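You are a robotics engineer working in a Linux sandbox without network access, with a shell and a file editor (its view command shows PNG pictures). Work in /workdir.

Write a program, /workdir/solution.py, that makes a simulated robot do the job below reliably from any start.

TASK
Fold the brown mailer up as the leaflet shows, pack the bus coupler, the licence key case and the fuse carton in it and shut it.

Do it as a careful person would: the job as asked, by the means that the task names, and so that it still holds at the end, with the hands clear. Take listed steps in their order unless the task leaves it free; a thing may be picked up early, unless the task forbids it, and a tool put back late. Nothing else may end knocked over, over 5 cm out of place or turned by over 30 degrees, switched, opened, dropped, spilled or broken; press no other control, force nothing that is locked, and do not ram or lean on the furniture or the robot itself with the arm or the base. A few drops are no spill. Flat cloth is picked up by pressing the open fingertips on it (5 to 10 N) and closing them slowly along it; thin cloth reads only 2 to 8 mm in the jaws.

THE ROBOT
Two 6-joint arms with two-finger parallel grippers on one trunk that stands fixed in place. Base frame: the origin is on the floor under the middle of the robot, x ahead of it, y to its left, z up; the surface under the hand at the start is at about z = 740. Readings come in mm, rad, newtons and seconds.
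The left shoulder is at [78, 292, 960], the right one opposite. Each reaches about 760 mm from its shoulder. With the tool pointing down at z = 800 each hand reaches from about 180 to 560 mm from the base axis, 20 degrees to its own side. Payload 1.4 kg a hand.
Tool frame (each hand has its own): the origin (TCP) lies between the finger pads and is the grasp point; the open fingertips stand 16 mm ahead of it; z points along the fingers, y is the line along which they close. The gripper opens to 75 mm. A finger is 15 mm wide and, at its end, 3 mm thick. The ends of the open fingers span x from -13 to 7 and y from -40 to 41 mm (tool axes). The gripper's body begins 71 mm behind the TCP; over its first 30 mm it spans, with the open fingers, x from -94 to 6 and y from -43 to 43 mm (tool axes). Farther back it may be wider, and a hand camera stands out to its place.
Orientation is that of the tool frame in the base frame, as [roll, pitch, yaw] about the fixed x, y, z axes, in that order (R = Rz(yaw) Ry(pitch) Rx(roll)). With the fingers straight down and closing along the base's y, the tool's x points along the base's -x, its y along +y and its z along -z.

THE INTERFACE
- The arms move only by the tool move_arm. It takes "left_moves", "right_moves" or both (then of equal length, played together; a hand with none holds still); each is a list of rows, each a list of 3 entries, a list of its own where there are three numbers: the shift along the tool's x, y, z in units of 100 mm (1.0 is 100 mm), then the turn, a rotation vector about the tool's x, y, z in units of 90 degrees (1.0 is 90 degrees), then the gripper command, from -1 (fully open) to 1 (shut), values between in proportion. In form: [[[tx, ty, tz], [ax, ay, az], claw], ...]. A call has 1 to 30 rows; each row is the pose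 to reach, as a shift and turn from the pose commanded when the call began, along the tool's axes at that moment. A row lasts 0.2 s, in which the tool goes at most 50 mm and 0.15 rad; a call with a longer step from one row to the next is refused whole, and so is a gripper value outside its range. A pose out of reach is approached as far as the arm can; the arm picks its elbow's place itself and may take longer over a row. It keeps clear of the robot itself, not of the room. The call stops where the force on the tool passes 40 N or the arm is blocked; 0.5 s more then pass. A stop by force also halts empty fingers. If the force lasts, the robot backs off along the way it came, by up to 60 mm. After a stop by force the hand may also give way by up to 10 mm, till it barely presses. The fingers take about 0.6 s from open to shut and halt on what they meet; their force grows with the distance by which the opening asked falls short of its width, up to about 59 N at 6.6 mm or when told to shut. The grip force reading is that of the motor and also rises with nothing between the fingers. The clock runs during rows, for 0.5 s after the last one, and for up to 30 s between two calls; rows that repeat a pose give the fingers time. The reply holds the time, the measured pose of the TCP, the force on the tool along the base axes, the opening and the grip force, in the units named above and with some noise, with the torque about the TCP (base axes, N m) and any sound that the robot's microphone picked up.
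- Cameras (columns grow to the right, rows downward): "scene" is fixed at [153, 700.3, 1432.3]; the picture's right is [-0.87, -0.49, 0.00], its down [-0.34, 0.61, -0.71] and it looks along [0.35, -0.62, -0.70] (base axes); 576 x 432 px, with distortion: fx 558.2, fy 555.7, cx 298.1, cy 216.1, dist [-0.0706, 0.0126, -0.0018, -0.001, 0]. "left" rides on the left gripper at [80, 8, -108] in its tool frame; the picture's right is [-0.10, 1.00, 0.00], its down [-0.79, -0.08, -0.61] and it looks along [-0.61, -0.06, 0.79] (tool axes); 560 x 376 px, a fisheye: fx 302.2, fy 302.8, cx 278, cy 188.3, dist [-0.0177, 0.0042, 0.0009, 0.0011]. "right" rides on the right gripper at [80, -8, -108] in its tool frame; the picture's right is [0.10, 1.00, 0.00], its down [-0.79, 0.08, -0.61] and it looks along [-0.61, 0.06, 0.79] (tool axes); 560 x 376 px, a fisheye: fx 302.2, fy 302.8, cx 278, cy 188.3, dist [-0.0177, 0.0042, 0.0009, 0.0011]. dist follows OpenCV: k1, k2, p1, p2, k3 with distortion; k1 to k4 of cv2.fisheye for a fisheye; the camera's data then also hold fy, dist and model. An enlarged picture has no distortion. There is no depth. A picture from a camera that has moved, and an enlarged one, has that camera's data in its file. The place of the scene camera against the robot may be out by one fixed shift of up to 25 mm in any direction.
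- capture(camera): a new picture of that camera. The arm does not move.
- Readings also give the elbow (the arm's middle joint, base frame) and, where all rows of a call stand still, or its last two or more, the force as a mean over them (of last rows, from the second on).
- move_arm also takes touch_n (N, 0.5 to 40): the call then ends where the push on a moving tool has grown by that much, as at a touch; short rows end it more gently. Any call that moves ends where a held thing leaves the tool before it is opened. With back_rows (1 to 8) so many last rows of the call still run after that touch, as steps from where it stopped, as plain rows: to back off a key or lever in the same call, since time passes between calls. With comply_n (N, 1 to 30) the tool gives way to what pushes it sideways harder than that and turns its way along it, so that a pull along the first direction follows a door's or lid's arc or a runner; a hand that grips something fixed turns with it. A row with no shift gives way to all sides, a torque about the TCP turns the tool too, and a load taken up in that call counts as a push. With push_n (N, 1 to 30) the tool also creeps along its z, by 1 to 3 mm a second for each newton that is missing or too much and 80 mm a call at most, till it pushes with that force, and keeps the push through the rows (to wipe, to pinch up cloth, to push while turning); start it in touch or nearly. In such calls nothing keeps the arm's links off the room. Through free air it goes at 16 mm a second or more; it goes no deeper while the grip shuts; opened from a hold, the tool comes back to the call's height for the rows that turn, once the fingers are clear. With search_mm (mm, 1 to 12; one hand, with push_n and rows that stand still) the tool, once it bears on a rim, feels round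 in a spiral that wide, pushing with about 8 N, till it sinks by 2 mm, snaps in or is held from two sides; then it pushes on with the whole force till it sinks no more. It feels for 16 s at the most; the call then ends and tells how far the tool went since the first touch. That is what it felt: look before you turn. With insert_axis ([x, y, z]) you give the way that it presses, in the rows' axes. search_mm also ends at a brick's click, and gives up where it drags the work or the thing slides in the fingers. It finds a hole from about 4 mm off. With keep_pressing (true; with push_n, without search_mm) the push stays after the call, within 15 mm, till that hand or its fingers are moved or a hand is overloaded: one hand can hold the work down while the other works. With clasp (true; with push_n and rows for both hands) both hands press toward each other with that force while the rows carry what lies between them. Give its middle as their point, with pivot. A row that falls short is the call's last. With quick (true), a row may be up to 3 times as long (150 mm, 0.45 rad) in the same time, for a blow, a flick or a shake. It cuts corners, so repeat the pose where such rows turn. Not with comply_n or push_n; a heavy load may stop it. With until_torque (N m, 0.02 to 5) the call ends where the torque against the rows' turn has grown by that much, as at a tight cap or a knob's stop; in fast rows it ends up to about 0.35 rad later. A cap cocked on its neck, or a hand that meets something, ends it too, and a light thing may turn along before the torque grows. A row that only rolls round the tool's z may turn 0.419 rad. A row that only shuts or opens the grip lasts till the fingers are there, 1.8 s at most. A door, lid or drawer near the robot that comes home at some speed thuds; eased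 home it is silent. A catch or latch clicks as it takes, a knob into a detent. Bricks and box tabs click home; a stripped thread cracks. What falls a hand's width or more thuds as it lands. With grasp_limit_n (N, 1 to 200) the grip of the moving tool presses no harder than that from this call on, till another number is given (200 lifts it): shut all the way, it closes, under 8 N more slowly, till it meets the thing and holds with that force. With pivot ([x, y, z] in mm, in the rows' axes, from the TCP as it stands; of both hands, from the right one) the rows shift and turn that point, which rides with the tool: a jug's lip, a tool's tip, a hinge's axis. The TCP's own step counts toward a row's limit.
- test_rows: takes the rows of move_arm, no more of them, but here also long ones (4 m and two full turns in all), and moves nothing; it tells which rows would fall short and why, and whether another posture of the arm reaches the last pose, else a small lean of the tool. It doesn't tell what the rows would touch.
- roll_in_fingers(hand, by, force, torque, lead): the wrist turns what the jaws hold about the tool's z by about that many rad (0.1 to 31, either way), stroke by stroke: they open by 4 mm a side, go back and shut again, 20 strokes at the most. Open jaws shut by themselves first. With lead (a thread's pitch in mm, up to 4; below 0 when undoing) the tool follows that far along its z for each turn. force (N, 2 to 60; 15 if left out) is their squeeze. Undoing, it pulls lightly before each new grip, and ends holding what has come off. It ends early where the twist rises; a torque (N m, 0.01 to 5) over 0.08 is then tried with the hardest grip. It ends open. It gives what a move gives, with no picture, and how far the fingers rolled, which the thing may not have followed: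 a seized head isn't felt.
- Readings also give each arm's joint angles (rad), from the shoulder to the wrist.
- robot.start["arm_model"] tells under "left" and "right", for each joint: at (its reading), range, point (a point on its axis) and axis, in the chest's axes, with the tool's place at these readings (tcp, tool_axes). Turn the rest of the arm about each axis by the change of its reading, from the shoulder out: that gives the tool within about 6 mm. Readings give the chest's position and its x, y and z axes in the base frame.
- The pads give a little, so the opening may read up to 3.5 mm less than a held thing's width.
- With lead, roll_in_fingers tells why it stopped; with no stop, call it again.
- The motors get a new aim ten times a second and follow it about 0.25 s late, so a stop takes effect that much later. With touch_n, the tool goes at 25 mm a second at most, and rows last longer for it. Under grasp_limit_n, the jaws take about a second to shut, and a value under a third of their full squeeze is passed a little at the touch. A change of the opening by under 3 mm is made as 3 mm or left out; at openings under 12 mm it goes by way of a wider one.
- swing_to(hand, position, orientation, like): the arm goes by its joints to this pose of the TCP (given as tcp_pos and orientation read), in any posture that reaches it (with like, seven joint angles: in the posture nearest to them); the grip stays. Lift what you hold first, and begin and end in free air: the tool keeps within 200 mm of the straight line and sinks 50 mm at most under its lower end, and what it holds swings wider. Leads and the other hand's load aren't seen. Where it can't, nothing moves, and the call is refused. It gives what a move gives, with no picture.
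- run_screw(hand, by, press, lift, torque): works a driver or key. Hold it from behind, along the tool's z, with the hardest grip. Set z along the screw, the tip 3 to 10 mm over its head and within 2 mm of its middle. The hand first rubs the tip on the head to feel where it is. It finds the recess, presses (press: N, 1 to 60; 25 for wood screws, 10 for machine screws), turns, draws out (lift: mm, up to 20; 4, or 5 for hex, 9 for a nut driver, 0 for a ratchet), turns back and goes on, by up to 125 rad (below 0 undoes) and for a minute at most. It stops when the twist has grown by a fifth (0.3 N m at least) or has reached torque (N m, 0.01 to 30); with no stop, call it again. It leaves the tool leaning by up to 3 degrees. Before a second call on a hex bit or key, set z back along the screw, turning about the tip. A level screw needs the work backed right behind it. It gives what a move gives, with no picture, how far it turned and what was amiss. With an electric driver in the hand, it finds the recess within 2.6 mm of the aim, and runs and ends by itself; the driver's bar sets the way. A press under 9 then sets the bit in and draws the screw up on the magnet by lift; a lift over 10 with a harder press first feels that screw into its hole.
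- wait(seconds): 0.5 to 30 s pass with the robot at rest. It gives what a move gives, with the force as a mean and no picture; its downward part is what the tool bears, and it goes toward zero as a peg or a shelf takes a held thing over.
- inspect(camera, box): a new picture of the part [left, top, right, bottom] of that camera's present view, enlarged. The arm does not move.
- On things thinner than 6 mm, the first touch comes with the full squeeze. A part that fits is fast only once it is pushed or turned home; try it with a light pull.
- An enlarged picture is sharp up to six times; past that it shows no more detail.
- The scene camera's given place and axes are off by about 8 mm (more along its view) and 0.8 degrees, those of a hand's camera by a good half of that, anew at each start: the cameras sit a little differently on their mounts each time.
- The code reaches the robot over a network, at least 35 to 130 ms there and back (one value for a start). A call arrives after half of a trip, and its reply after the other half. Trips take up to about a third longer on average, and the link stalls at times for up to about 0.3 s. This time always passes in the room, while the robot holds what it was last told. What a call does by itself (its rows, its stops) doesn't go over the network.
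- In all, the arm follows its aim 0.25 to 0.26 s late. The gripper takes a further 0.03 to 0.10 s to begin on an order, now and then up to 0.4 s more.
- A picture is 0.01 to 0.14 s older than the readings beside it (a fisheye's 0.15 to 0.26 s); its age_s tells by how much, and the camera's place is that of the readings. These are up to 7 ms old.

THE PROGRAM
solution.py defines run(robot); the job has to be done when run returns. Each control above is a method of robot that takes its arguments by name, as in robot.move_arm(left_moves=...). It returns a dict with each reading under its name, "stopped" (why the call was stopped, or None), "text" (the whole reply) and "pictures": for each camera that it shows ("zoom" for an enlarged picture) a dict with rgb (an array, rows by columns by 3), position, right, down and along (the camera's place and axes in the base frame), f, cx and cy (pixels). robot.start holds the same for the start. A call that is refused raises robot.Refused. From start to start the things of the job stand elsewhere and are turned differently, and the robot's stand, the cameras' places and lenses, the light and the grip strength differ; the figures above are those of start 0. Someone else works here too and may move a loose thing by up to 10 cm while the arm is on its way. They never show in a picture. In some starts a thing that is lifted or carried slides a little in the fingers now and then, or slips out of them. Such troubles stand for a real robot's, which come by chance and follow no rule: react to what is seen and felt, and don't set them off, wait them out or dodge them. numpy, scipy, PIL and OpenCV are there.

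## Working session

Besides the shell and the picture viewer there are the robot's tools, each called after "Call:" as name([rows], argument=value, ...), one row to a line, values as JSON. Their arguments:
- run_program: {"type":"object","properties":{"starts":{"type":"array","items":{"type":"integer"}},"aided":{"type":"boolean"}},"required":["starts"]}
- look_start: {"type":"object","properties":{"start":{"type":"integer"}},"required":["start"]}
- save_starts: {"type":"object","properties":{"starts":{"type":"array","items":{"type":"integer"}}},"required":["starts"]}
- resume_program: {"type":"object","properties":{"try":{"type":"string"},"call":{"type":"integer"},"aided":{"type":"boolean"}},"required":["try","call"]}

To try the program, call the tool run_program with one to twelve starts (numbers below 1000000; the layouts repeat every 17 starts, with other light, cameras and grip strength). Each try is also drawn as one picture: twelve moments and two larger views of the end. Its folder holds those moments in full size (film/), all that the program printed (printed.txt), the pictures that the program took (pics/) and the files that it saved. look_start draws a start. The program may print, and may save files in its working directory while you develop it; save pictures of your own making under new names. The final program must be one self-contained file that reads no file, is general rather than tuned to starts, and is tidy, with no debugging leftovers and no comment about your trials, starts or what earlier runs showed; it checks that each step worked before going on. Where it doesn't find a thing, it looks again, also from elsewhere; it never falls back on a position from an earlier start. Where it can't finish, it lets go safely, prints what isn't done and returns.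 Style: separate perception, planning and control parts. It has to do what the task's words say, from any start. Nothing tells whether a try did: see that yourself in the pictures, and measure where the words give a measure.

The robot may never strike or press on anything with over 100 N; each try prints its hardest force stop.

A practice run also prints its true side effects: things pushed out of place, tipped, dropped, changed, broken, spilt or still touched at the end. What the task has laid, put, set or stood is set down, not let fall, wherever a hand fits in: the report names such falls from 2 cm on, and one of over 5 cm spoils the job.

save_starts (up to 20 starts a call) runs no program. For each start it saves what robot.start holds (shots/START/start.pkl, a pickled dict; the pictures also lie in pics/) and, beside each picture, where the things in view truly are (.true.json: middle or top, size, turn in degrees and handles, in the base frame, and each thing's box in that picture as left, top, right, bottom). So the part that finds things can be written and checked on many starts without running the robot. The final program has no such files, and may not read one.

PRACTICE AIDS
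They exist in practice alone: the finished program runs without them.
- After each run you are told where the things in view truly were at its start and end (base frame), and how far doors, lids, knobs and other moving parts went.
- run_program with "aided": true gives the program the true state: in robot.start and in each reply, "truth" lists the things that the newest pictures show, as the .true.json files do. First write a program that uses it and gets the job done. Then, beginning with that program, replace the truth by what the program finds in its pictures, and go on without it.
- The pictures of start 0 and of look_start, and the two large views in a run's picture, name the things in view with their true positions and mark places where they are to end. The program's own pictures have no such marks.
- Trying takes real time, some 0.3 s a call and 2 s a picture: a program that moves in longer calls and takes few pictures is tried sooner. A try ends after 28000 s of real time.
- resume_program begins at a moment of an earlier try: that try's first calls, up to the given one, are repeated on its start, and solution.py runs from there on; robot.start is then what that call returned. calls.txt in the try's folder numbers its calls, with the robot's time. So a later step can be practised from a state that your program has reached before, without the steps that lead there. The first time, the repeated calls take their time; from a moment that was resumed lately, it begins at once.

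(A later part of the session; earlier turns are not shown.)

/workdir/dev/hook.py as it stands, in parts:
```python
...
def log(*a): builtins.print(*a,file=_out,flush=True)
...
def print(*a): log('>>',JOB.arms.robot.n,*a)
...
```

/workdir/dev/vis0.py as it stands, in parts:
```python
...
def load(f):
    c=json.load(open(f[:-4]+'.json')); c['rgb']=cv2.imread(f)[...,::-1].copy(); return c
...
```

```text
truly, parts that move: brown mailer lid turns from 90 (shut) to 0 (open) degrees: -0 at the start, -7.1 to 91.6 on the way, 91.6 at the end; brown mailer tuck flap turns from 90 (shut) to 0 (open) degrees: -0 at the start, -0.1 to 118.4 on the way, 88.1 at the end; brown mailer right lid wing turns from 90 (shut) to 0 (open) degrees: 0 at the start, 0 to 154.6 on the way, 90.7 at the end; brown mailer back wall turns from 90 (shut) to 0 (open) degrees: -0 at the start, -0 to 146.5 on the way, 91.1 at the end; brown mailer left lid wing turns from 90 (shut) to 0 (open) degrees: 0 at the start, 0 to 155.7 on the way, 90.7 at the end; brown mailer right back ear turns from 90 (shut) to 0 (open) degrees: 0 at the start, -27.6 to 141 on the way, 89.5 at the end; brown mailer left back ear turns from 90 (shut) to 0 (open) degrees: 0 at the start, -27.6 to 145.2 on the way, 89.5 at the end; brown mailer left inner wall turns from 90 (shut) to 0 (open) degrees: -0 at the start, -0 to 110.9 on the way, 90.1 at the end

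start 115: the program ran to its end; ended at 1105 s after 499 calls; force stops 0; side effects: none; picture: runs/092_start115/film.png
truly, at the start (base frame, mm): brown mailer middle [463.0, 64.0, 741.0], turned 124.0 degrees; bus coupler middle [301.0, -253.0, 748.0], turned -111.0 degrees; brown mailer inside top [460.0, 62.0, 743.0], turned 124.0 degrees; licence key case middle [500.0, -251.0, 748.0], turned 60.0 degrees; fuse carton middle [461.0, 307.0, 748.0], turned 95.0 degrees; brown mailer left lid wing middle [380.0, -118.0, 741.0], turned to 0.0 degrees (shut 90.0, open 0.0); brown mailer tuck flap middle [253.0, -79.0, 741.0], turned to -0.0 degrees (shut 90.0, open 0.0); brown mailer lid middle [321.0, -33.0, 741.0], turned to -0.0 degrees (shut 90.0, open 0.0); brown mailer left back ear middle [453.0, -73.0, 741.0], turned to 0.0 degrees (shut 90.0, open 0.0); brown mailer right back ear middle [332.0, 105.0, 741.0], turned to 0.0 degrees (shut 90.0, open 0.0); brown mailer back wall middle [391.0, 15.0, 741.0], turned to -0.0 degrees (shut 90.0, open 0.0); brown mailer right wall top middle [371.0, 198.0, 741.0], turned to -0.0 degrees (shut 90.0, open 0.0); brown mailer right outer wall middle [393.0, 166.0, 741.0], turned to -0.0 degrees (shut 90.0, open 0.0); brown mailer right inner wall middle [350.0, 230.0, 741.0], turned to -0.0 degrees (shut 90.0, open 0.0); brown mailer right lid wing middle [263.0, 52.0, 741.0], turned to 0.0 degrees (shut 90.0, open 0.0); brown mailer right front ear middle [473.0, 201.0, 741.0], turned to -0.0 degrees (shut 90.0, open 0.0)
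truly, at the end (base frame, mm): brown mailer middle [402.0, 1.0, 741.0], turned -88.0 degrees; brown mailer inside top [406.0, 1.0, 743.0], turned -88.0 degrees; licence key case middle [406.0, 1.0, 767.0], turned 93.0 degrees; fuse carton middle [403.0, -10.0, 783.0], turned 93.0 degrees; folded blue t-shirt middle [395.0, -462.0, 771.0], turned -89.0 degrees; folded blue t-shirt middle [398.0, -458.0, 750.0], turned -91.0 degrees; earplugs middle [202.0, -510.0, 762.0], turned -90.0 degrees; brown mailer left wall top middle [398.0, 86.0, 813.0], turned to 90.1 degrees (shut 90.0, open 0.0); brown mailer right wall top middle [405.0, -85.0, 813.0], turned to 86.5 degrees (shut 90.0, open 0.0); brown mailer left outer wall middle [398.0, 89.0, 777.0], turned to 89.6 degrees (shut 90.0, open 0.0); brown mailer right outer wall middle [405.0, -88.0, 777.0], turned to 89.6 degrees (shut 90.0, open 0.0); brown mailer left inner wall middle [399.0, 82.0, 778.0], turned to 89.3 degrees (shut 90.0, open 0.0); brown mailer left lid wing middle [401.0, 77.0, 784.0], turned to 91.9 degrees (shut 90.0, open 0.0); brown mailer right inner wall middle [405.0, -81.0, 778.0], turned to 92.9 degrees (shut 90.0, open 0.0); brown mailer right lid wing middle [407.0, -76.0, 784.0], turned to 91.4 degrees (shut 90.0, open 0.0); black terminal plug middle [465.0, 582.0, 751.0], turned -96.0 degrees
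truly, parts that move: brown mailer left lid wing turns from 90 (shut) to 0 (open) degrees: 0 at the start, 0 to 156.3 on the way, 91.9 at the end; brown mailer tuck flap turns from 90 (shut) to 0 (open) degrees: -0 at the start, -0 to 120.9 on the way, 88 at the end; brown mailer lid turns from 90 (shut) to 0 (open) degrees: -0 at the start, -5.3 to 91.6 on the way, 91.6 at the end; brown mailer left back ear turns from 90 (shut) to 0 (open) degrees: 0 at the start, -24.5 to 153.2 on the way, 89.5 at the end; brown mailer right back ear turns from 90 (shut) to 0 (open) degrees: 0 at the start, -24.5 to 143.4 on the way, 89.5 at the end; brown mailer back wall turns from 90 (shut) to 0 (open) degrees: -0 at the start, -0 to 145.5 on the way, 91.1 at the end; brown mailer right wall top turns from 90 (shut) to 0 (open) degrees: -0 at the start, -0 to 94.4 on the way, 86.5 at the end; brown mailer right outer wall turns from 90 (shut) to 0 (open) degrees: -0 at the start, -0 to 90.2 on the way, 89.6 at the end

start 116: the program ran to its end; ended at 955 s after 448 calls; force stops 0; side effects: none; picture: runs/092_start116/film.png
truly, at the start (base frame, mm): brown mailer middle [437.0, -77.0, 741.0], turned -55.0 degrees; bus coupler middle [336.0, -365.0, 748.0], turned 114.0 degrees; brown mailer inside top [440.0, -74.0, 743.0], turned -55.0 degrees; licence key case middle [458.0, -339.0, 748.0], turned -165.0 degrees; fuse carton middle [471.0, 195.0, 748.0], turned -151.0 degrees; brown mailer left front ear middle [305.0, -38.0, 741.0], turned to -0.0 degrees (shut 90.0, open 0.0); brown mailer left wall top middle [343.0, 56.0, 741.0], turned to -0.0 degrees (shut 90.0, open 0.0); brown mailer left inner wall middle [321.0, 87.0, 741.0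], turned to -0.0 degrees (shut 90.0, open 0.0); brown mailer left outer wall middle [366.0, 25.0, 741.0], turned to -0.0 degrees (shut 90.0, open 0.0); brown mailer front wall middle [366.0, -127.0, 741.0], turned to 0.0 degrees (shut 90.0, open 0.0); brown mailer left back ear middle [445.0, 61.0, 741.0], turned to 0.0 degrees (shut 90.0, open 0.0); brown mailer right front ear middle [429.0, -214.0, 741.0], turned to -0.0 degrees (shut 90.0, open 0.0); brown mailer back wall middle [508.0, -27.0, 741.0], turned to -0.0 degrees (shut 90.0, open 0.0); brown mailer right outer wall middle [508.0, -178.0, 741.0], turned to -0.0 degrees (shut 90.0, open 0.0); brown mailer right wall top middle [531.0, -210.0, 741.0], turned to -0.0 degrees (shut 90.0, open 0.0); brown mailer left lid wing middle [518.0, 106.0, 741.0], turned to 0.0 degrees (shut 90.0, open 0.0)
truly, at the end (base frame, mm): brown mailer middle [390.0, 9.0, 741.0], turned -91.0 degrees; bus coupler middle [398.0, 15.0, 751.0], turned -89.0 degrees; brown mailer inside top [394.0, 9.0, 743.0], turned -91.0 degrees; licence key case middle [394.0, 14.0, 767.0], turned -88.0 degrees; fuse carton middle [396.0, 4.0, 783.0], turned 91.0 degrees; brown mailer left wall top middle [391.0, 94.0, 813.0], turned to 87.3 degrees (shut 90.0, open 0.0); brown mailer right wall top middle [389.0, -76.0, 813.0], turned to 89.5 degrees (shut 90.0, open 0.0); brown mailer left outer wall middle [391.0, 98.0, 777.0], turned to 89.6 degrees (shut 90.0, open 0.0); brown mailer left inner wall middle [391.0, 91.0, 778.0], turned to 92.1 degrees (shut 90.0, open 0.0); brown mailer left lid wing middle [394.0, 86.0, 784.0], turned to 91.0 degrees (shut 90.0, open 0.0); brown mailer right outer wall middle [389.0, -79.0, 777.0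], turned to 89.6 degrees (shut 90.0, open 0.0); brown mailer right inner wall middle [389.0, -72.0, 778.0], turned to 89.9 degrees (shut 90.0, open 0.0); brown mailer right lid wing middle [391.0, -67.0, 784.0], turned to 91.9 degrees (shut 90.0, open 0.0); earplugs middle [302.0, -610.0, 762.0], turned -90.0 degrees; brown mailer lid middle [390.0, 9.0, 810.0], turned to 91.6 degrees (shut 90.0, open 0.0); brown mailer front wall middle [338.0, 10.0, 777.0], turned to 89.3 degrees (shut 90.0, open 0.0)
truly, parts that move: brown mailer left front ear turns from 90 (shut) to 0 (open) degrees: -0 at the start, -9.4 to 149.9 on the way, 89.5 at the end; brown mailer left wall top turns from 90 (shut) to 0 (open) degrees: -0 at the start, -0 to 94.7 on the way, 87.3 at the end; brown mailer left inner wall turns from 90 (shut) to 0 (open) degrees: -0 at the start, -0 to 111 on the way, 92.1 at the end; brown mailer left outer wall turns from 90 (shut) to 0 (open) degrees: -0 at the start, -0 to 90.3 on the way, 89.6 at the end; brown mailer front wall turns from 90 (shut) to 0 (open) degrees: 0 at the start, 0 to 139.6 on the way, 89.3 at the end; brown mailer left back ear turns from 90 (shut) to 0 (open) degrees: 0 at the start, -26.3 to 148.4 on the way, 89.5 at the end; brown mailer right front ear turns from 90 (shut) to 0 (open) degrees: -0 at the start, -9.4 to 153.7 on the way, 89.5 at the end; brown mailer back wall turns from 90 (shut) to 0 (open) degrees: -0 at the start, -0 to 146.1 on the way, 91.1 at the end

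start 117: the program ran to its end; ended at 1085 s after 512 calls; force stops 0; side effects: none; picture: runs/092_start117/film.png
truly, at the start (base frame, mm): brown mailer middle [450.0, -11.0, 741.0], turned -78.0 degrees; bus coupler middle [613.0, -157.0, 748.0], turned 20.0 degrees; brown mailer inside top [454.0, -10.0, 743.0], turned -78.0 degrees; licence key case middle [655.0, -274.0, 748.0], turned -55.0 degrees; fuse carton middle [491.0, 379.0, 748.0], turned 33.0 degrees; brown mailer left front ear middle [344.0, 76.0, 741.0], turned to -0.0 degrees (shut 90.0, open 0.0); brown mailer left outer wall middle [424.0, 111.0, 741.0], turned to -0.0 degrees (shut 90.0, open 0.0); brown mailer left wall top middle [416.0, 148.0, 741.0], turned to -0.0 degrees (shut 90.0, open 0.0); brown mailer left inner wall middle [408.0, 186.0, 741.0], turned to -0.0 degrees (shut 90.0, open 0.0); brown mailer front wall middle [366.0, -29.0, 741.0], turned to 0.0 degrees (shut 90.0, open 0.0); earplugs middle [402.0, -510.0, 762.0], turned -90.0 degrees; brown mailer left back ear middle [511.0, 113.0, 741.0], turned to 0.0 degrees (shut 90.0, open 0.0); brown mailer back wall middle [536.0, 8.0, 741.0], turned to -0.0 degrees (shut 90.0, open 0.0); brown mailer right front ear middle [390.0, -134.0, 741.0], turned to -0.0 degrees (shut 90.0, open 0.0); brown mailer left lid wing middle [596.0, 127.0, 741.0], turned to 0.0 degrees (shut 90.0, open 0.0); brown mailer right outer wall middle [477.0, -132.0, 741.0], turned to -0.0 degrees (shut 90.0, open 0.0)
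truly, at the end (base frame, mm): brown mailer middle [412.0, 0.0, 741.0], turned -89.0 degrees; brown mailer inside top [416.0, 0.0, 743.0], turned -89.0 degrees; licence key case middle [416.0, -2.0, 767.0], turned 91.0 degrees; fuse carton middle [416.0, -5.0, 783.0], turned -89.0 degrees; earplugs middle [402.0, -510.0, 762.0], turned -90.0 degrees; brown mailer left wall top middle [410.0, 85.0, 813.0], turned to 86.1 degrees (shut 90.0, open 0.0); brown mailer right wall top middle [415.0, -85.0, 813.0], turned to 88.2 degrees (shut 90.0, open 0.0); brown mailer left front ear middle [381.0, 84.0, 776.0], turned to 89.5 degrees (shut 90.0, open 0.0); brown mailer left outer wall middle [410.0, 89.0, 777.0], turned to 89.6 degrees (shut 90.0, open 0.0); brown mailer right outer wall middle [415.0, -88.0, 777.0], turned to 89.6 degrees (shut 90.0, open 0.0); brown mailer left inner wall middle [410.0, 82.0, 778.0], turned to 93.3 degrees (shut 90.0, open 0.0); brown mailer left lid wing middle [413.0, 76.0, 784.0], turned to 91.6 degrees (shut 90.0, open 0.0); brown mailer right inner wall middle [414.0, -81.0, 778.0], turned to 91.2 degrees (shut 90.0, open 0.0); brown mailer right lid wing middle [417.0, -77.0, 784.0], turned to 89.9 degrees (shut 90.0, open 0.0); brown mailer front wall middle [360.0, -1.0, 777.0], turned to 89.3 degrees (shut 90.0, open 0.0); brown mailer tuck flap middle [363.0, -1.0, 776.0], turned to 88.0 degrees (shut 90.0, open 0.0)
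truly, parts that move: brown mailer left front ear turns from 90 (shut) to 0 (open) degrees: -0 at the start, -6.7 to 155.9 on the way, 89.5 at the end; brown mailer left outer wall turns from 90 (shut) to 0 (open) degrees: -0 at the start, -0.5 to 90.3 on the way, 89.6 at the end; brown mailer left wall top turns from 90 (shut) to 0 (open) degrees: -0 at the start, -0 to 89 on the way, 86.1 at the end; brown mailer left inner wall turns from 90 (shut) to 0 (open) degrees: -0 at the start, -0.1 to 111.5 on the way, 93.3 at the end; brown mailer front wall turns from 90 (shut) to 0 (open) degrees: 0 at the start, -0.1 to 138.3 on the way, 89.3 at the end; brown mailer left back ear turns from 90 (shut) to 0 (open) degrees: 0 at the start, -21.9 to 147.8 on the way, 89.5 at the end; brown mailer back wall turns from 90 (shut) to 0 (open) degrees: -0 at the start, -0 to 144.5 on the way, 91.1 at the end; brown mailer right front ear turns from 90 (shut) to 0 (open) degrees: -0 at the start, -6.7 to 151.6 on the way, 89.5 at the end

start 118: the program ran to its end; ended at 994 s after 464 calls; force stops 0; side effects: none; picture: runs/092_start118/film.png
truly, at the start (base frame, mm): brown mailer middle [294.0, -49.0, 741.0], turned -112.0 degrees; bus coupler middle [287.0, -300.0, 748.0], turned 95.0 degrees; brown mailer inside top [297.0, -50.0, 743.0], turned -112.0 degrees; licence key case middle [456.0, -303.0, 748.0], turned 50.0 degrees; fuse carton middle [599.0, 262.0, 748.0], turned -145.0 degrees; brown mailer left front ear middle [256.0, 84.0, 741.0], turned to -0.0 degrees (shut 90.0, open 0.0); brown mailer left outer wall middle [341.0, 66.0, 741.0], turned to -0.0 degrees (shut 90.0, open 0.0); brown mailer left wall top middle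 [356.0, 102.0, 741.0], turned to -0.0 degrees (shut 90.0, open 0.0); brown mailer front wall middle [214.0, -15.0, 741.0], turned to 0.0 degrees (shut 90.0, open 0.0); brown mailer left inner wall middle [370.0, 137.0, 741.0], turned to -0.0 degrees (shut 90.0, open 0.0); brown mailer left back ear middle [414.0, 18.0, 741.0], turned to 0.0 degrees (shut 90.0, open 0.0); brown mailer right back ear middle [332.0, -181.0, 741.0], turned to 0.0 degrees (shut 90.0, open 0.0); brown mailer right inner wall middle [217.0, -234.0, 741.0], turned to -0.0 degrees (shut 90.0, open 0.0); brown mailer right wall top middle [231.0, -199.0, 741.0], turned to -0.0 degrees (shut 90.0, open 0.0); brown mailer right outer wall middle [246.0, -163.0, 741.0], turned to -0.0 degrees (shut 90.0, open 0.0); brown mailer back wall middle [374.0, -82.0, 741.0], turned to -0.0 degrees (shut 90.0, open 0.0)
truly, at the end (base frame, mm): brown mailer middle [404.0, 6.0, 741.0], turned -88.0 degrees; brown mailer inside top [408.0, 6.0, 743.0], turned -88.0 degrees; licence key case middle [408.0, 8.0, 767.0], turned 94.0 degrees; fuse carton middle [409.0, 1.0, 783.0], turned 95.0 degrees; brown mailer left wall top middle [401.0, 91.0, 813.0], turned to 87.7 degrees (shut 90.0, open 0.0); earplugs middle [252.0, -560.0, 762.0], turned -90.0 degrees; brown mailer right wall top middle [407.0, -79.0, 813.0], turned to 89.9 degrees (shut 90.0, open 0.0); folded blue t-shirt middle [445.0, -512.0, 771.0], turned -89.0 degrees; brown mailer left outer wall middle [401.0, 95.0, 777.0], turned to 89.6 degrees (shut 90.0, open 0.0); brown mailer left inner wall middle [402.0, 88.0, 778.0], turned to 91.7 degrees (shut 90.0, open 0.0); brown mailer left lid wing middle [404.0, 83.0, 784.0], turned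 to 91.3 degrees (shut 90.0, open 0.0); folded blue t-shirt middle [448.0, -508.0, 750.0], turned -91.0 degrees; brown mailer right outer wall middle [407.0, -82.0, 777.0], turned to 89.6 degrees (shut 90.0, open 0.0); brown mailer right inner wall middle [407.0, -75.0, 778.0], turned to 89.5 degrees (shut 90.0, open 0.0); brown mailer right lid wing middle [409.0, -70.0, 784.0], turned to 91.8 degrees (shut 90.0, open 0.0); brown mailer lid middle [405.0, 6.0, 810.0], turned to 91.6 degrees (shut 90.0, open 0.0)
truly, parts that move: brown mailer left front ear turns from 90 (shut) to 0 (open) degrees: -0 at the start, -2.1 to 155.9 on the way, 89.5 at the end; brown mailer left outer wall turns from 90 (shut) to 0 (open) degrees: -0 at the start, -0 to 90.3 on the way, 89.6 at the end; brown mailer left wall top turns from 90 (shut) to 0 (open) degrees: -0 at the start, -0 to 93.6 on the way, 87.7 at the end; brown mailer front wall turns from 90 (shut) to 0 (open) degrees: 0 at the start, 0 to 135.5 on the way, 89.3 at the end; brown mailer left inner wall turns from 90 (shut) to 0 (open) degrees: -0 at the start, -0 to 111.2 on the way, 91.7 at the end; brown mailer left back ear turns from 90 (shut) to 0 (open) degrees: 0 at the start, -24.2 to 152.5 on the way, 89.5 at the end; brown mailer right back ear turns from 90 (shut) to 0 (open) degrees: 0 at the start, -24.2 to 146.8 on the way, 89.5 at the end; brown mailer right inner wall turns from 90 (shut) to 0 (open) degrees: -0 at the start, -0.1 to 111.2 on the way, 89.5 at the end

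start 119: the program ran to its end; ended at 1013 s after 475 calls; force stops 0; side effects: none; picture: runs/092_start119/film.png
truly, at the start (base frame, mm): brown mailer middle [322.0, 86.0, 741.0], turned -57.0 degrees; bus coupler middle [506.0, -125.0, 748.0], turned 82.0 degrees; brown mailer inside top [325.0, 89.0, 743.0], turned -57.0 degrees; licence key case middle [243.0, -199.0, 748.0], turned 92.0 degrees; fuse carton middle [509.0, 365.0, 748.0], turned 171.0 degrees; brown mailer right front ear middle [308.0, -50.0, 741.0], turned to -0.0 degrees (shut 90.0, open 0.0); brown mailer left back ear middle [336.0, 223.0, 741.0], turned to 0.0 degrees (shut 90.0, open 0.0); brown mailer front wall middle [249.0, 40.0, 741.0], turned to 0.0 degrees (shut 90.0, open 0.0); brown mailer left outer wall middle [255.0, 191.0, 741.0], turned to -0.0 degrees (shut 90.0, open 0.0); brown mailer left wall top middle [234.0, 223.0, 741.0], turned to -0.0 degrees (shut 90.0, open 0.0); brown mailer left lid wing middle [411.0, 266.0, 741.0], turned to 0.0 degrees (shut 90.0, open 0.0); brown mailer right outer wall middle [389.0, -18.0, 741.0], turned to -0.0 degrees (shut 90.0, open 0.0); brown mailer left inner wall middle [214.0, 255.0, 741.0], turned to -0.0 degrees (shut 90.0, open 0.0); brown mailer right wall top middle [410.0, -51.0, 741.0], turned to -0.0 degrees (shut 90.0, open 0.0); brown mailer back wall middle [395.0, 134.0, 741.0], turned to -0.0 degrees (shut 90.0, open 0.0); brown mailer right inner wall middle [430.0, -82.0, 741.0], turned to -0.0 degrees (shut 90.0, open 0.0)
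truly, at the end (base frame, mm): brown mailer middle [399.0, -3.0, 741.0], turned -88.0 degrees; brown mailer inside top [403.0, -3.0, 743.0], turned -88.0 degrees; licence key case middle [401.0, -1.0, 767.0], turned 92.0 degrees; fuse carton middle [402.0, -12.0, 783.0], turned 93.0 degrees; folded blue t-shirt middle [394.0, -409.0, 771.0], turned -89.0 degrees; earplugs middle [202.0, -460.0, 762.0], turned -90.0 degrees; folded blue t-shirt middle [398.0, -406.0, 750.0], turned -92.0 degrees; brown mailer left wall top middle [395.0, 82.0, 813.0], turned to 89.3 degrees (shut 90.0, open 0.0); brown mailer right wall top middle [402.0, -88.0, 813.0], turned to 89.7 degrees (shut 90.0, open 0.0); brown mailer left outer wall middle [395.0, 85.0, 777.0], turned to 89.6 degrees (shut 90.0, open 0.0); brown mailer right outer wall middle [402.0, -92.0, 777.0], turned to 89.6 degrees (shut 90.0, open 0.0); brown mailer left inner wall middle [396.0, 78.0, 778.0], turned to 90.1 degrees (shut 90.0, open 0.0); brown mailer right inner wall middle [402.0, -84.0, 778.0], turned to 89.7 degrees (shut 90.0, open 0.0); brown mailer left lid wing middle [398.0, 73.0, 784.0], turned to 92.0 degrees (shut 90.0, open 0.0); brown mailer right lid wing middle [404.0, -80.0, 784.0], turned to 90.5 degrees (shut 90.0, open 0.0); brown mailer lid middle [399.0, -3.0, 810.0], turned to 91.6 degrees (shut 90.0, open 0.0)
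truly, parts that move: brown mailer right front ear turns from 90 (shut) to 0 (open) degrees: -0 at the start, -8.2 to 151.5 on the way, 89.5 at the end; brown mailer left back ear turns from 90 (shut) to 0 (open) degrees: 0 at the start, -27.9 to 153.2 on the way, 89.5 at the end; brown mailer front wall turns from 90 (shut) to 0 (open) degrees: 0 at the start, -0.1 to 139 on the way, 89.3 at the end; brown mailer left outer wall turns from 90 (shut) to 0 (open) degrees: -0 at the start, -0 to 90.3 on the way, 89.6 at the end; brown mailer left wall top turns from 90 (shut) to 0 (open) degrees: -0 at the start, -0 to 97.5 on the way, 89.3 at the end; brown mailer left lid wing turns from 90 (shut) to 0 (open) degrees: 0 at the start, -0.1 to 156.5 on the way, 92 at the end; brown mailer right outer wall turns from 90 (shut) to 0 (open) degrees: -0 at the start, -0 to 90.3 on the way, 89.6 at the end; brown mailer left inner wall turns from 90 (shut) to 0 (open) degrees: -0 at the start, -0 to 111.3 on the way, 90.1 at the end

start 123: the program ran to its end; ended at 1026 s after 498 calls; force stops 0; side effects: none; picture: runs/092_start123/film.png
truly, at the start (base frame, mm): brown mailer middle [416.0, 20.0, 741.0], turned -101.0 degrees; bus coupler middle [386.0, -275.0, 748.0], turned 7.0 degrees; brown mailer inside top [420.0, 19.0, 743.0], turned -101.0 degrees; licence key case middle [608.0, -228.0, 748.0], turned -155.0 degrees; fuse carton middle [596.0, 397.0, 748.0], turned 22.0 degrees; earplugs middle [352.0, -510.0, 762.0], turned -90.0 degrees; brown mailer left front ear middle [353.0, 142.0, 741.0], turned to -0.0 degrees (shut 90.0, open 0.0); brown mailer front wall middle [331.0, 36.0, 741.0], turned to 0.0 degrees (shut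 90.0, open 0.0); brown mailer left outer wall middle [440.0, 141.0, 741.0], turned to -0.0 degrees (shut 90.0, open 0.0); brown mailer left wall top middle [447.0, 179.0, 741.0], turned to -0.0 degrees (shut 90.0, open 0.0); brown mailer left inner wall middle [454.0, 217.0, 741.0], turned to -0.0 degrees (shut 90.0, open 0.0); brown mailer right front ear middle [311.0, -70.0, 741.0], turned to -0.0 degrees (shut 90.0, open 0.0); brown mailer left back ear middle [521.0, 109.0, 741.0], turned to 0.0 degrees (shut 90.0, open 0.0); brown mailer back wall middle [502.0, 3.0, 741.0], turned to -0.0 degrees (shut 90.0, open 0.0); folded blue t-shirt middle [545.0, -462.0, 771.0], turned -89.0 degrees; brown mailer right outer wall middle [392.0, -102.0, 741.0], turned to -0.0 degrees (shut 90.0, open 0.0)
truly, at the end (base frame, mm): brown mailer middle [401.0, 3.0, 741.0], turned -87.0 degrees; licence key case middle [404.0, 4.0, 767.0], turned -88.0 degrees; fuse carton middle [405.0, 2.0, 783.0], turned -87.0 degrees; earplugs middle [352.0, -510.0, 762.0], turned -90.0 degrees; brown mailer left wall top middle [397.0, 88.0, 813.0], turned to 89.0 degrees (shut 90.0, open 0.0); brown mailer right wall top middle [405.0, -82.0, 813.0], turned to 90.1 degrees (shut 90.0, open 0.0); brown mailer left outer wall middle [397.0, 92.0, 777.0], turned to 89.6 degrees (shut 90.0, open 0.0); brown mailer right outer wall middle [405.0, -85.0, 777.0], turned to 89.6 degrees (shut 90.0, open 0.0); brown mailer left inner wall middle [397.0, 84.0, 778.0], turned to 90.4 degrees (shut 90.0, open 0.0); brown mailer left lid wing middle [400.0, 80.0, 784.0], turned to 89.7 degrees (shut 90.0, open 0.0); brown mailer right inner wall middle [405.0, -78.0, 778.0], turned to 89.3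 degrees (shut 90.0, open 0.0); brown mailer right lid wing middle [407.0, -73.0, 784.0], turned to 90.7 degrees (shut 90.0, open 0.0); folded blue t-shirt middle [545.0, -462.0, 771.0], turned -89.0 degrees; folded blue t-shirt middle [548.0, -458.0, 750.0], turned -91.0 degrees; brown mailer lid middle [401.0, 3.0, 810.0], turned to 91.6 degrees (shut 90.0, open 0.0); brown mailer front wall middle [349.0, 1.0, 777.0], turned to 89.3 degrees (shut 90.0, open 0.0)
truly, parts that move: brown mailer left front ear turns from 90 (shut) to 0 (open) degrees: -0 at the start, -10.5 to 151.6 on the way, 89.5 at the end; brown mailer front wall turns from 90 (shut) to 0 (open) degrees: 0 at the start, 0 to 140.2 on the way, 89.3 at the end; brown mailer left outer wall turns from 90 (shut) to 0 (open) degrees: -0 at the start, -0.1 to 90.3 on the way, 89.6 at the end; brown mailer left wall top turns from 90 (shut) to 0 (open) degrees: -0 at the start, -0 to 92.3 on the way, 89 at the end; brown mailer left inner wall turns from 90 (shut) to 0 (open) degrees: -0 at the start, -0.1 to 111.6 on the way, 90.4 at the end; brown mailer right front ear turns from 90 (shut) to 0 (open) degrees: -0 at the start, -10.5 to 150.9 on the way, 89.5 at the end; brown mailer left back ear turns from 90 (shut) to 0 (open) degrees: 0 at the start, -24.6 to 148.9 on the way, 89.5 at the end; brown mailer back wall turns from 90 (shut) to 0 (open) degrees: -0 at the start, -0 to 145.5 on the way, 91.1 at the end

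start 125: the program ran to its end; ended at 874 s after 384 calls; force stops 0; side effects: none; picture: runs/092_start125/film.png
truly, at the start (base frame, mm): brown mailer middle [346.0, 41.0, 741.0], turned -66.0 degrees; bus coupler middle [350.0, -237.0, 748.0], turned -165.0 degrees; brown mailer inside top [350.0, 43.0, 743.0], turned -66.0 degrees; licence key case middle [571.0, -109.0, 748.0], turned 35.0 degrees; fuse carton middle [446.0, 303.0, 748.0], turned 32.0 degrees; brown mailer left outer wall middle [295.0, 154.0, 741.0], turned to -0.0 degrees (shut 90.0, open 0.0); brown mailer right front ear middle [312.0, -92.0, 741.0], turned to -0.0 degrees (shut 90.0, open 0.0); brown mailer left wall top middle [279.0, 190.0, 741.0], turned to -0.0 degrees (shut 90.0, open 0.0); brown mailer left front ear middle [224.0, 104.0, 741.0], turned to -0.0 degrees (shut 90.0, open 0.0); brown mailer left inner wall middle [264.0, 224.0, 741.0], turned to -0.0 degrees (shut 90.0, open 0.0); brown mailer left back ear middle [380.0, 174.0, 741.0], turned to 0.0 degrees (shut 90.0, open 0.0); brown mailer right outer wall middle [397.0, -72.0, 741.0], turned to -0.0 degrees (shut 90.0, open 0.0); brown mailer right wall top middle [413.0, -107.0, 741.0], turned to -0.0 degrees (shut 90.0, open 0.0); brown mailer right inner wall middle [428.0, -142.0, 741.0], turned to -0.0 degrees (shut 90.0, open 0.0); brown mailer front wall middle [267.0, 6.0, 741.0], turned to 0.0 degrees (shut 90.0, open 0.0); brown mailer back wall middle [425.0, 77.0, 741.0], turned to -0.0 degrees (shut 90.0, open 0.0)
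truly, at the end (base frame, mm): brown mailer middle [376.0, 3.0, 741.0], turned -85.0 degrees; bus coupler middle [294.0, -287.0, 748.0], turned -161.0 degrees; brown mailer inside top [380.0, 4.0, 743.0], turned -85.0 degrees; licence key case middle [609.0, -217.0, 748.0], turned 34.0 degrees; fuse carton middle [518.0, 361.0, 748.0], turned 31.0 degrees; earplugs middle [252.0, -510.0, 762.0], turned -90.0 degrees; brown mailer right inner wall middle [393.0, -190.0, 769.0], turned to -0.5 degrees (shut 90.0, open 0.0); brown mailer left lid wing middle [430.0, 111.0, 861.0], turned to 1.0 degrees (shut 90.0, open 0.0); folded blue t-shirt middle [446.0, -462.0, 771.0], turned -89.0 degrees; brown mailer left wall top middle [368.0, 88.0, 812.0], turned to 91.1 degrees (shut 90.0, open 0.0); brown mailer right wall top middle [390.0, -158.0, 748.0], turned to 29.7 degrees (shut 90.0, open 0.0); brown mailer right lid wing middle [448.0, -94.0, 861.0], turned to -0.3 degrees (shut 90.0, open 0.0); brown mailer left front ear middle [337.0, 85.0, 777.0], turned to 89.4 degrees (shut 90.0, open 0.0); folded blue t-shirt middle [448.0, -458.0, 750.0], turned -91.0 degrees; brown mailer right front ear middle [352.0, -84.0, 777.0], turned to 89.6 degrees (shut 90.0, open 0.0); brown mailer left outer wall middle [368.0, 91.0, 777.0], turned to 89.6 degrees (shut 90.0, open 0.0)
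truly, parts that move: brown mailer left outer wall turns from 90 (shut) to 0 (open) degrees: -0 at the start, -0 to 90.3 on the way, 89.6 at the end; brown mailer right front ear turns from 90 (shut) to 0 (open) degrees: -0 at the start, -8.9 to 152.3 on the way, 89.6 at the end; brown mailer left wall top turns from 90 (shut) to 0 (open) degrees: -0 at the start, -0 to 94.5 on the way, 91.1 at the end; brown mailer left front ear turns from 90 (shut) to 0 (open) degrees: -0 at the start, -8.9 to 157.5 on the way, 89.4 at the end; brown mailer left inner wall turns from 90 (shut) to 0 (open) degrees: -0 at the start, -0 to 111.2 on the way, 88.3 at the end; brown mailer left back ear turns from 90 (shut) to 0 (open) degrees: 0 at the start, -26.7 to 149.6 on the way, 89.4 at the end; brown mailer right outer wall turns from 90 (shut) to 0 (open) degrees: -0 at the start, -0 to 11.5 on the way, 3.9 at the end; brown mailer right wall top turns from 90 (shut) to 0 (open) degrees: -0 at the start, -0 to 29.7 on the way, 29.7 at the end
```

```bash
cd /workdir && for s in 112 113 114 115 116 117 118 119 123; do echo "== $s: $(grep -E '^(bare|tow tip|kind|FAULT|>>|FAIL)' runs/092_start$s/out.txt | sed 's/bare [0-9]* [a-z ]*/b/; s/tow tip [0-9]* /tip/' | tr '\n' ' ' | cut -c1-600)"; done; cut -c1-200 runs/092_start125/out.txt
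```

```text
== 112: kind 0 FAULT draw_thing 59 b1.00 >> 61 Letting go while towing the bus coupler: the bus coupler no longer lies where it was seen b0.02 tip13.9 b0.00 tip13.4 b0.00 tip14.1 b0.00 b0.06 FAULT take 331 b0.47 >> 333 Letting go while packing the licence key case: the licence key case no longer lies where it was seen b0.00 b0.01 b0.00 b0.00 
== 113: kind 2 b0.00 tip13.5 b0.00 b0.04 b0.00 b0.00 b0.00 b0.00 
== 114: kind 0 FAULT draw_thing 59 b1.00 >> 61 Letting go while towing the bus coupler: the bus coupler no longer lies where it was seen b0.02 tip13.5 b0.00 tip12.7 b0.01 b0.00 b0.00 tip13.7 FAULT take 341 b0.56 >> 343 Letting go while packing the licence key case: the licence key case no longer lies where it was seen b0.00 b0.00 b0.00 tip13.3 b0.00 b0.00 
== 115: kind 3 b0.00 tip12.2 b0.00 tip12.8 b0.00 b0.04 b0.00 b0.00 b0.00 b0.00 
== 116: kind 2 b0.00 tip12.4 b0.00 b0.05 b0.00 b0.00 b0.00 tip14.0 b0.00 b0.00 
== 117: kind 1 b0.38 >> 61 Letting go while towing the bus coupler: the bus coupler no longer lies where it was seen b0.00 tip15.6 FAULT take 297 b0.41 >> 299 Letting go while packing the bus coupler: the bus coupler no longer lies where it was seen b0.02 b0.08 b0.00 tip14.3 b0.00 b0.08 b0.01 tip13.8 b0.00 b0.00 
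== 118: kind 3 b0.07 tip13.2 b0.00 b0.00 b0.00 b0.00 b0.00 b0.00 
== 119: kind 0 FAULT draw_thing 59 b0.85 >> 61 Letting go while towing the bus coupler: the bus coupler no longer lies where it was seen b0.00 tip14.4 b0.00 b0.08 FAULT take 307 b0.53 >> 309 Letting go while packing the licence key case: the licence key case no longer lies where it was seen b0.00 b0.00 b0.00 b0.00 
== 123: kind 0 FAULT draw_thing 59 b1.00 >> 61 Letting go while towing the bus coupler: the bus coupler no longer lies where it was seen b0.00 tip13.6 b0.00 b0.02 FAULT take 319 b0.60 >> 321 Letting go while packing the licence key case: the licence key case no longer lies where it was seen b0.00 b0.11 b0.00 tip14.2 b0.00 b0.00 
kind 3
bare 61 bus coupler 0.48
>> 61 Letting go while towing the bus coupler: the bus coupler no longer lies where it was seen
let_go 61 the bus coupler no longer lies where it was seen
bare 73 bus coupler 0.04
tow tip 74 13.8
bare 84 licence key case 0.00
tow tip 85 15.7
bare 95 fuse carton 0.00
tow tip 96 12.8
gauge [14.2 -1.5  0.2]
[14, 2, 2, 2] Route(via=(360.1, 39.3, 24.2 deg), sideways=(390.0, 10.0, 90.0 deg), ahead=(395.0, 0.0, 0.0 deg)) {'bus coupler': (305.0, -290.0, 18.0 deg), 'licence key case': (622.0, -219.0, 34.0 deg)
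== make_room 126 t=236
obs 150 r 379,12,85 e-1,-2,0 B84/85 F0/0 L4/-0
obs 173 r 379,14,85 e-1,-1,-0 B69/71 F80/82 L4/-0
obs 186 r 392,-4,1 e-1,-3,-1 B70/73 F89/88 L7/-0
== raise_ends 186 t=393
obs 206 r 392,-2,0 e-1,-2,0 B63/63 F89/88 L-1/-0 rbe91/85 rfe81/90
obs 234 l 392,1,1 e-1,0,-0 B65/63 F90/88 L-3/-0 lbe90/88 lfe92/93
== turn_in_ears 234 t=522
obs 245 l 392,1,1 e-1,0,0 B87/86 F89/88 L-2/-0
obs 268 l 397,-3,-0 e-0,-2,0 B86/85 F89/87 L-3/-0 lo87/90 lt98/91 li89/88
>> 285 Letting go while folding the right outer: the side wall is not in the jaws
let_go 285 the side wall is not in the jaws
obs 298 r 394,-12,-1 e-1,-3,-0 B86/84 F87/86 L-3/0 ro4/0 rt-6/1 ri-1/0
>> 311 Letting go while folding the right outer: the side wall is not in the jaws
let_go 311 the side wall is not in the jaws
obs 324 r 387,-22,-1 e-2,-5,-0 B87/84 F88/87 L-4/-0 ro7/4 rt31/29 ri-5/-1
obs 336 r 391,-8,-1 e-2,-6,-0 B87/84 F89/88 L-5/-0
>> 345 Letting go while folding the right outer: the side wall is not in the jaws
let_go 345 the side wall is not in the jaws
obs 358 r 392,-4,2 e-2,-6,-0 B87/84 F86/85 L-5/-0 ro6/4 rt29/29 ri-2/-0
>> 371 Letting go while folding the right outer: the side wall is not in the jaws
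let_go 371 the side wall is not in the jaws
obs 384 r 389,-4,5 e-2,-5,-0 B87/84 F86/85 L-5/-0 ro6/4 rt33/30 ri-5/-0
FAIL 384 <run_path>.Failure: the right outer and the right top and the right inner would not fold [('run', 2096), ('script', 2162), ('stages', 2115), ('roll_sides', 1965), ('achieve', 1945)]
```

View /workdir/runs/092_start125/film.png

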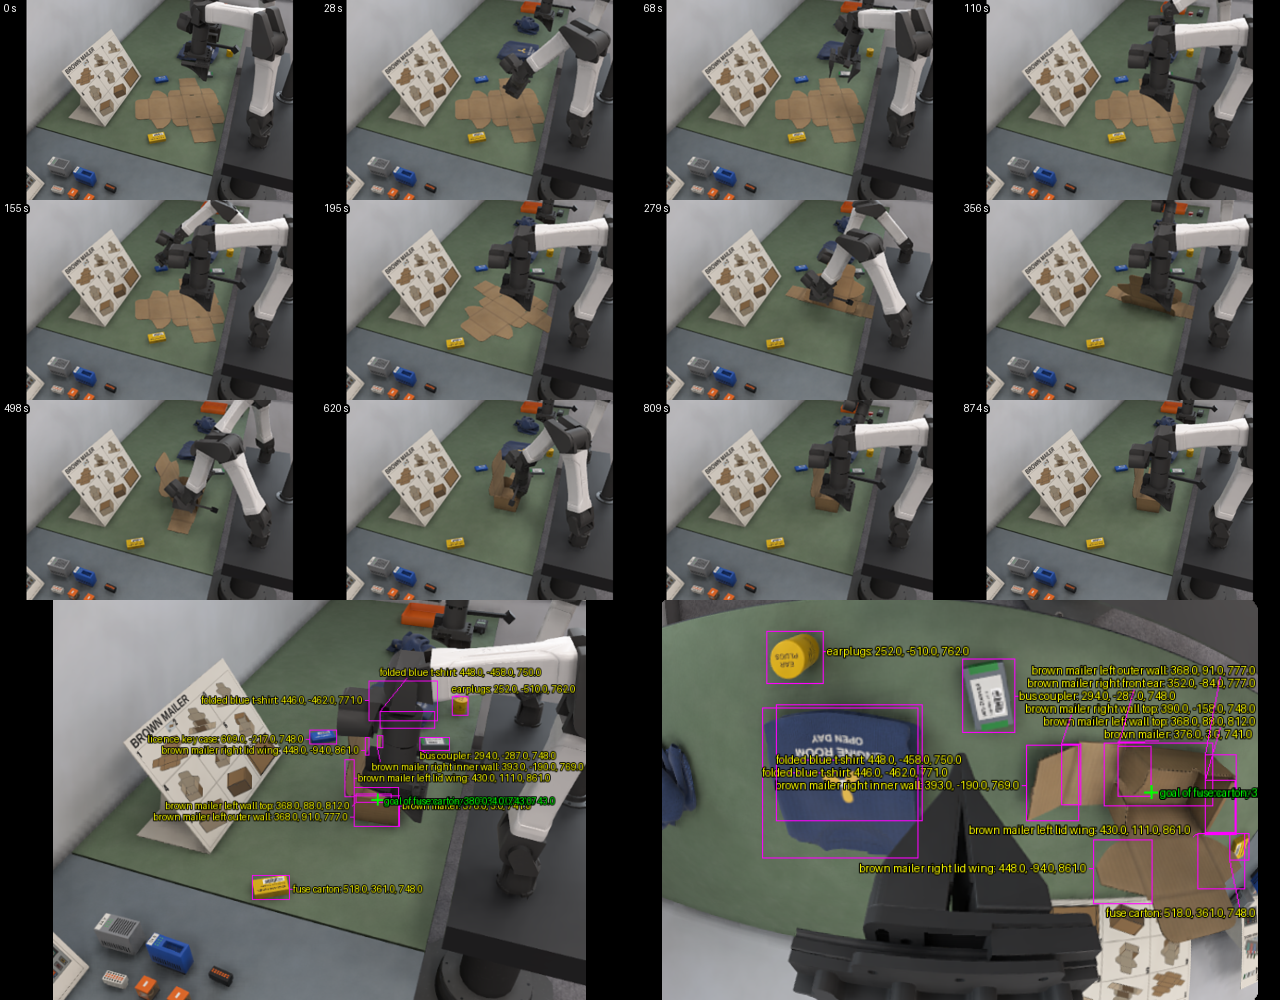

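```bash
cd /workdir/dev && cat lg.py; python3 lg.py 092_start125 268 285 2>&1 | cut -c1-220; python3 lg.py 092_start125 243 256 2>&1 | cut -c1-220; grep -n "def tilted" -A12 ../src/e_plan.py; grep -n "def front_grip" -A14 ../src/e_plan.py
```

```text
"""lg.py RUN_startS from to [checkpoint for gauge]: tips in the true box frame and crease angles per move"""
import sys
exec(open('/workdir/dev/lib.py').read())
_h=open('/workdir/dev/hook.py').read(); exec(_h[_h.index('def pack('):_h.index('def run(')])
np.set_printoptions(precision=0)
d=glob.glob('/workdir/runs/%s*'%sys.argv[1])[0]; a,b=int(sys.argv[2]),int(sys.argv[3]); only=sys.argv[4].split(',') if len(sys.argv)>4 else None
cps=sorted(glob.glob(d+'/cp_*.pkl'))
if cps: n,j,G,T=pickle.load(open(cps[0],'rb')); models=unpack(j).arms.models
else:
    import re,base64
    n,j,G,T=pickle.loads(base64.b64decode(re.search(r"STATE='([^']*)'",open(d+'/solution.py').read()).group(1))); models=unpack(j).arms.models
SHORT={'front wall':'F','back wall':'B','lid':'L','tuck flap':'T'}
f=None; f0=None; prev={}
for n,r in pickle.load(open(d+'/log.pkl','rb')):
    T={t['name']:t for t in r.get('truth',[])}
    if 'brown mailer' in T: t=T['brown mailer']; f=Frame(t['centre'][0]+G[0],t['centre'][1]+G[1],t['yaw']+90+G[2]); tilt=t['tilt']
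    if not a<=n<=b or 'cmd' not in r: continue
    f0=f0 or f; s=''
    for h in HANDS:
        R=Rotation.from_euler('xyz',r[h+'_orientation']).as_matrix(); p=vec(*r[h+'_tcp_pos'])+16*R[:,2]
        tip=models[h].true_tip(p,R)[0]; q=inverse(h,p,R)[0]; F=np.linalg.lstsq(give(h,q),r['cmd'][h]-q,rcond=None)[0]
        if np.linalg.norm(f0.to_local(tip)[:2])<300: s+=' %s%s F%s g%.0f'%(h[0],f0.to_local(tip).astype(int),np.round(f0.R.T@F).astype(int),r[h+'_gripper_width'])
    ang=' '.join('%s=%.0f'%(k,t['now']) for k,t in sorted((SHORT.get(n_[13:],''.join(w[0] for w in n_.split()[2:])),t) for n_,t in T.items() if 'now' in t) if (abs(t['now'])>1.5 and not only) or (only and k in only))
    snd=[w for w in ('click','thud','stopped') if w in r['text']]
    print(n,s.replace('[ ','[').replace('  ',' ').replace('  ',' '),'|',ang,'|',f0.to_local(f.origin)[:2].astype(int),'%.0f'%wrap(f.yaw-f0.yaw),'tilt %s'%tilt if tilt else '',*snd)
268  r[-56 -45 44] F[-1 0 -15] g3 | B=85 F=87 lfe=89 liw=88 lwt=91 rbe=85 rfe=89 | [0 0] 0 
269  r[-54 -43 46] F[0 -1 0] g3 | B=85 F=87 lfe=89 liw=88 lwt=91 rbe=85 rfe=89 | [0 0] 1 
270  r[-64 -47 42] F[0 0 1] g45 | B=85 F=87 lfe=89 liw=88 lwt=91 rbe=85 rfe=89 | [0 0] 1 
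271  r[-69 -144 159] F[0 0 0] g45 | B=85 F=87 lwt=91 rbe=85 rfe=89 | [0 0] 1 
272  | lfe=89 lwt=91 rfe=89 | [0 0] 1 
273  l[-73 138 160] F[0 0 0] g60 | B=85 F=87 lbe=89 lfe=89 liw=88 low=90 lwt=91 rfe=89 | [0 0] 1 
274  l[-66 38 47] F[0 0 -1] g60 | B=85 F=87 lbe=89 lfe=89 liw=88 low=90 lwt=91 rbe=85 rfe=89 | [0 0] 1 
275  l[-54 36 47] F[0 0 0] g3 | B=85 F=87 lbe=89 lfe=89 liw=89 low=90 lwt=91 rbe=85 rfe=89 | [0 0] 1 
276  l[-54 40 45] F[-1 0 -15] g3 | B=85 F=88 lbe=89 lfe=89 liw=89 low=90 lwt=91 rbe=85 rfe=89 | [0 0] 1 
277  l[-54 40 45] F[-1 0 -15] g3 r[-22 -274 81] F[0 1 0] g0 | B=85 F=88 lbe=89 lfe=89 liw=89 low=90 lwt=91 rfe=89 | [0 0] 1 
278  l[-55 49 56] F[0 0 1] g3 r[-22 -274 81] F[0 1 0] g0 | B=85 F=88 lbe=89 lfe=89 liw=89 low=90 lwt=91 rfe=89 | [-2 10] 1 tilt 1
279  l[-55 49 56] F[0 0 1] g3 r[-20 -256 28] F[0 1 0] g0 | B=85 F=88 lbe=89 lfe=89 liw=89 low=90 lwt=91 | [-2 10] 1 tilt 1
280  l[-55 49 56] F[0 0 1] g3 r[-24 -210 26] F[0 0 0] g0 | B=85 F=88 lbe=89 lfe=89 liw=89 low=90 lwt=91 | [-2 10] 1 tilt 1
281  l[-48 29 51] F[ 0 2 -16] g3 r[-24 -210 26] F[0 0 0] g0 | B=85 F=88 lbe=89 lfe=89 liw=89 low=90 lwt=91 rfe=89 | [  9 -11] 1 tilt 1
282  l[-48 29 51] F[ 0 2 -16] g3 r[-25 -93 113] F[0 0 0] g0 | B=85 F=88 lbe=89 lfe=89 liw=89 low=90 lwt=91 rbe=85 rfe=89 | [  9 -11] 1 tilt 1
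284  l[-48 29 51] F[ 0 2 -16] g3 r[29 -79 31] F[1 0 -1] g29 | B=85 F=88 lbe=89 lfe=89 liw=89 low=90 lwt=91 rbe=81 rfe=72 | [  9 -11] 1 tilt 1
285  l[-48 29 51] F[ 0 2 -16] g3 r[27 -87 26] F[-1 0 2] g0 | B=85 F=88 lbe=89 lfe=89 liw=89 low=90 lwt=91 rbe=81 rfe=72 | [  9 -11] 1 tilt 1
243  l[-56 200 200] F[0 0 0] g75 r[-55 -45 44] F[-1 0 -15] g3 | B=86 F=88 lbe=88 lfe=93 rbe=85 rfe=90 | [0 0] 0 
245  r[-55 -45 44] F[-1 0 -15] g3 | B=86 F=88 lbe=88 lfe=93 rbe=85 rfe=90 | [0 0] 0 
246  l[-26 273 80] F[1 -1 -1] g0 r[-55 -45 44] F[-1 0 -15] g3 | B=86 F=88 lfe=93 rbe=85 rfe=90 | [0 0] 0 
247  l[-27 273 79] F[0 -1 0] g0 r[-54 -53 56] F[0 0 1] g3 | B=85 F=88 lfe=93 rbe=85 rfe=90 row=10 | [ 0 -1] 0 tilt 11
248  l[-25 255 28] F[1 -2 -1] g0 r[-54 -53 56] F[0 0 1] g3 | B=85 F=88 lfe=93 rbe=85 rfe=90 row=10 | [ 0 -2] 0 tilt 11
249  l[-27 209 26] F[0 0 0] g0 r[-54 -53 56] F[0 0 1] g3 | B=85 F=88 lfe=93 rbe=85 rfe=90 row=10 | [ 0 -2] 0 tilt 11
250  l[-27 209 26] F[0 0 0] g0 r[-55 -45 44] F[-1 0 -15] g3 | B=84 F=88 lfe=93 liw=6 low=12 lwt=7 rbe=85 rfe=90 | [ 1 -1] 0 
251  l[-27 92 112] F[0 -1 0] g0 r[-55 -45 44] F[-1 0 -15] g3 | B=84 F=88 lbe=88 lfe=93 liw=6 low=84 lwt=6 rbe=85 rfe=90 | [ 1 -1] 0 
253  l[19 74 26] F[3 1 -1] g29 r[-55 -45 44] F[-1 0 -15] g3 | B=85 F=87 lbe=89 lfe=91 liw=65 low=89 lwt=94 rbe=85 rfe=90 | [ 2 -2] -1 
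254  l[21 82 28] F[2 1 -1] g9 r[-54 -45 44] F[-1 0 -15] g3 | B=85 F=87 lbe=90 lfe=90 liw=111 low=90 lwt=69 rbe=85 rfe=90 | [ 3 -3] -2 
255  l[21 82 27] F[2 1 -1] g9 r[-54 -45 44] F[-1 0 -15] g3 | B=85 F=87 lbe=90 lfe=90 liw=111 low=90 lwt=69 rbe=85 rfe=90 | [ 3 -3] -2 
256  l[21 83 17] F[ 4 1 -19] g10 r[-54 -45 44] F[-1 0 -15] g3 | B=85 F=87 lbe=90 lfe=90 liw=89 low=90 lwt=92 rbe=85 rfe=90 | [ 3 -3] -2  click
227:def tilted(pose, box, hand, angle):
228-    """Where a pose goes when the mailer is tilted about the foot of one side, so that this hand's side rises."""
229-    turn = from_rotvec(np.radians(angle) * SIDE[hand] * box.R[:, 0])
230-    foot = box.to_world((0, -SIDE[hand] * BASE_Y, 0))
231-    return pose._replace(p=foot + turn @ (pose.p - foot) + vec(0, 0, 4), R=turn @ pose.R)
232-
233-
234-def straddle(hand, box, outer, inner, force=(0, 0)):
235-    """The open jaws with their tips at two points (out from the middle, up) of a side wall's cross-section."""
236-    s, outer, inner = SIDE[hand], vec(*outer), vec(*inner)
237-    (out, up), span = (outer + inner) / 2, outer - inner
238-    axes = tool_axes(-25, s * np.degrees(np.arctan2(-span[1], span[0])))
239-    return box.pose(-15, s * out, up, axes, min(np.linalg.norm(span), MAX_GAP), (0, s * force[0], force[1]))
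261:def front_grip(hand, box, out, along, up, gap, down=0.0):
262-    """The jaws across the front wall, out from its upright place and along it toward the hand's side."""
263-    s = SIDE[hand]
264-    return box.pose(-BASE_X - out, s * along, up, rot_y(-2) @ rot_z(-s * 90) @ tool_axes(-28), gap, (0, 0, -down))
265-
266-
267-def item_grip(frame, lean, up, gap, down=0.0):
268-    """The jaws across a thing that lies along the frame's x axis; the hand leans toward -x, where its camera is."""
269-    return frame.pose(0, 0, up + 6 * sind(lean), tool_axes(-lean), gap, (0, 0, -down))
270-
271-
272-def before_grip(frame, lean):
273-    """The pose from which the camera sees a thing whole before it is gripped."""
274-    return backed_off(item_grip(frame, lean, 35, MAX_GAP), 75)
275-
```

```bash
cd /workdir/dev && cat > tmp/tilt.py <<'E'
import sys,glob,pickle,numpy as np
for d in sorted(glob.glob('/workdir/runs/092*')+glob.glob('/workdir/runs/08[1456]*')):
    try: L=pickle.load(open(d+'/log.pkl','rb'))
    except: continue
    out=[]
    for i,(n,r) in enumerate(L):
        if i<2 or i+3>=len(L): continue
        for h,o in (('left','right'),('right','left')):
            z=lambda k,h:L[k][1][h+'_tcp_pos'][2]
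            if 1<r[h+'_gripper_width']<6 and 7<z(i,h)-z(i-1,h)<16 and z(i,h)<830 and abs(z(i,o)-z(i-1,o))<2 and z(i,o)<860 and 40<z(i,o)-z(i+1,o)<65:
                t=[ [t['tilt'] for t in L[k][1].get('truth',[]) if t['name']=='brown mailer'] for k in (i,i+1,i+2)]
                out.append('%d %s g%.0f w%.1f t%s'%(n,h[0],r[h+'_grip_force'],r[h+'_gripper_width'],max(sum(t,[]),default=None)))
    print(d[14:],' | '.join(out))
E
python3 tmp/tilt.py
```

```text
bash: tmp/tilt.py: No such file or directory
python3.13: can't open file '/workdir/dev/tmp/tilt.py': [Errno 2] No such file or directory
```

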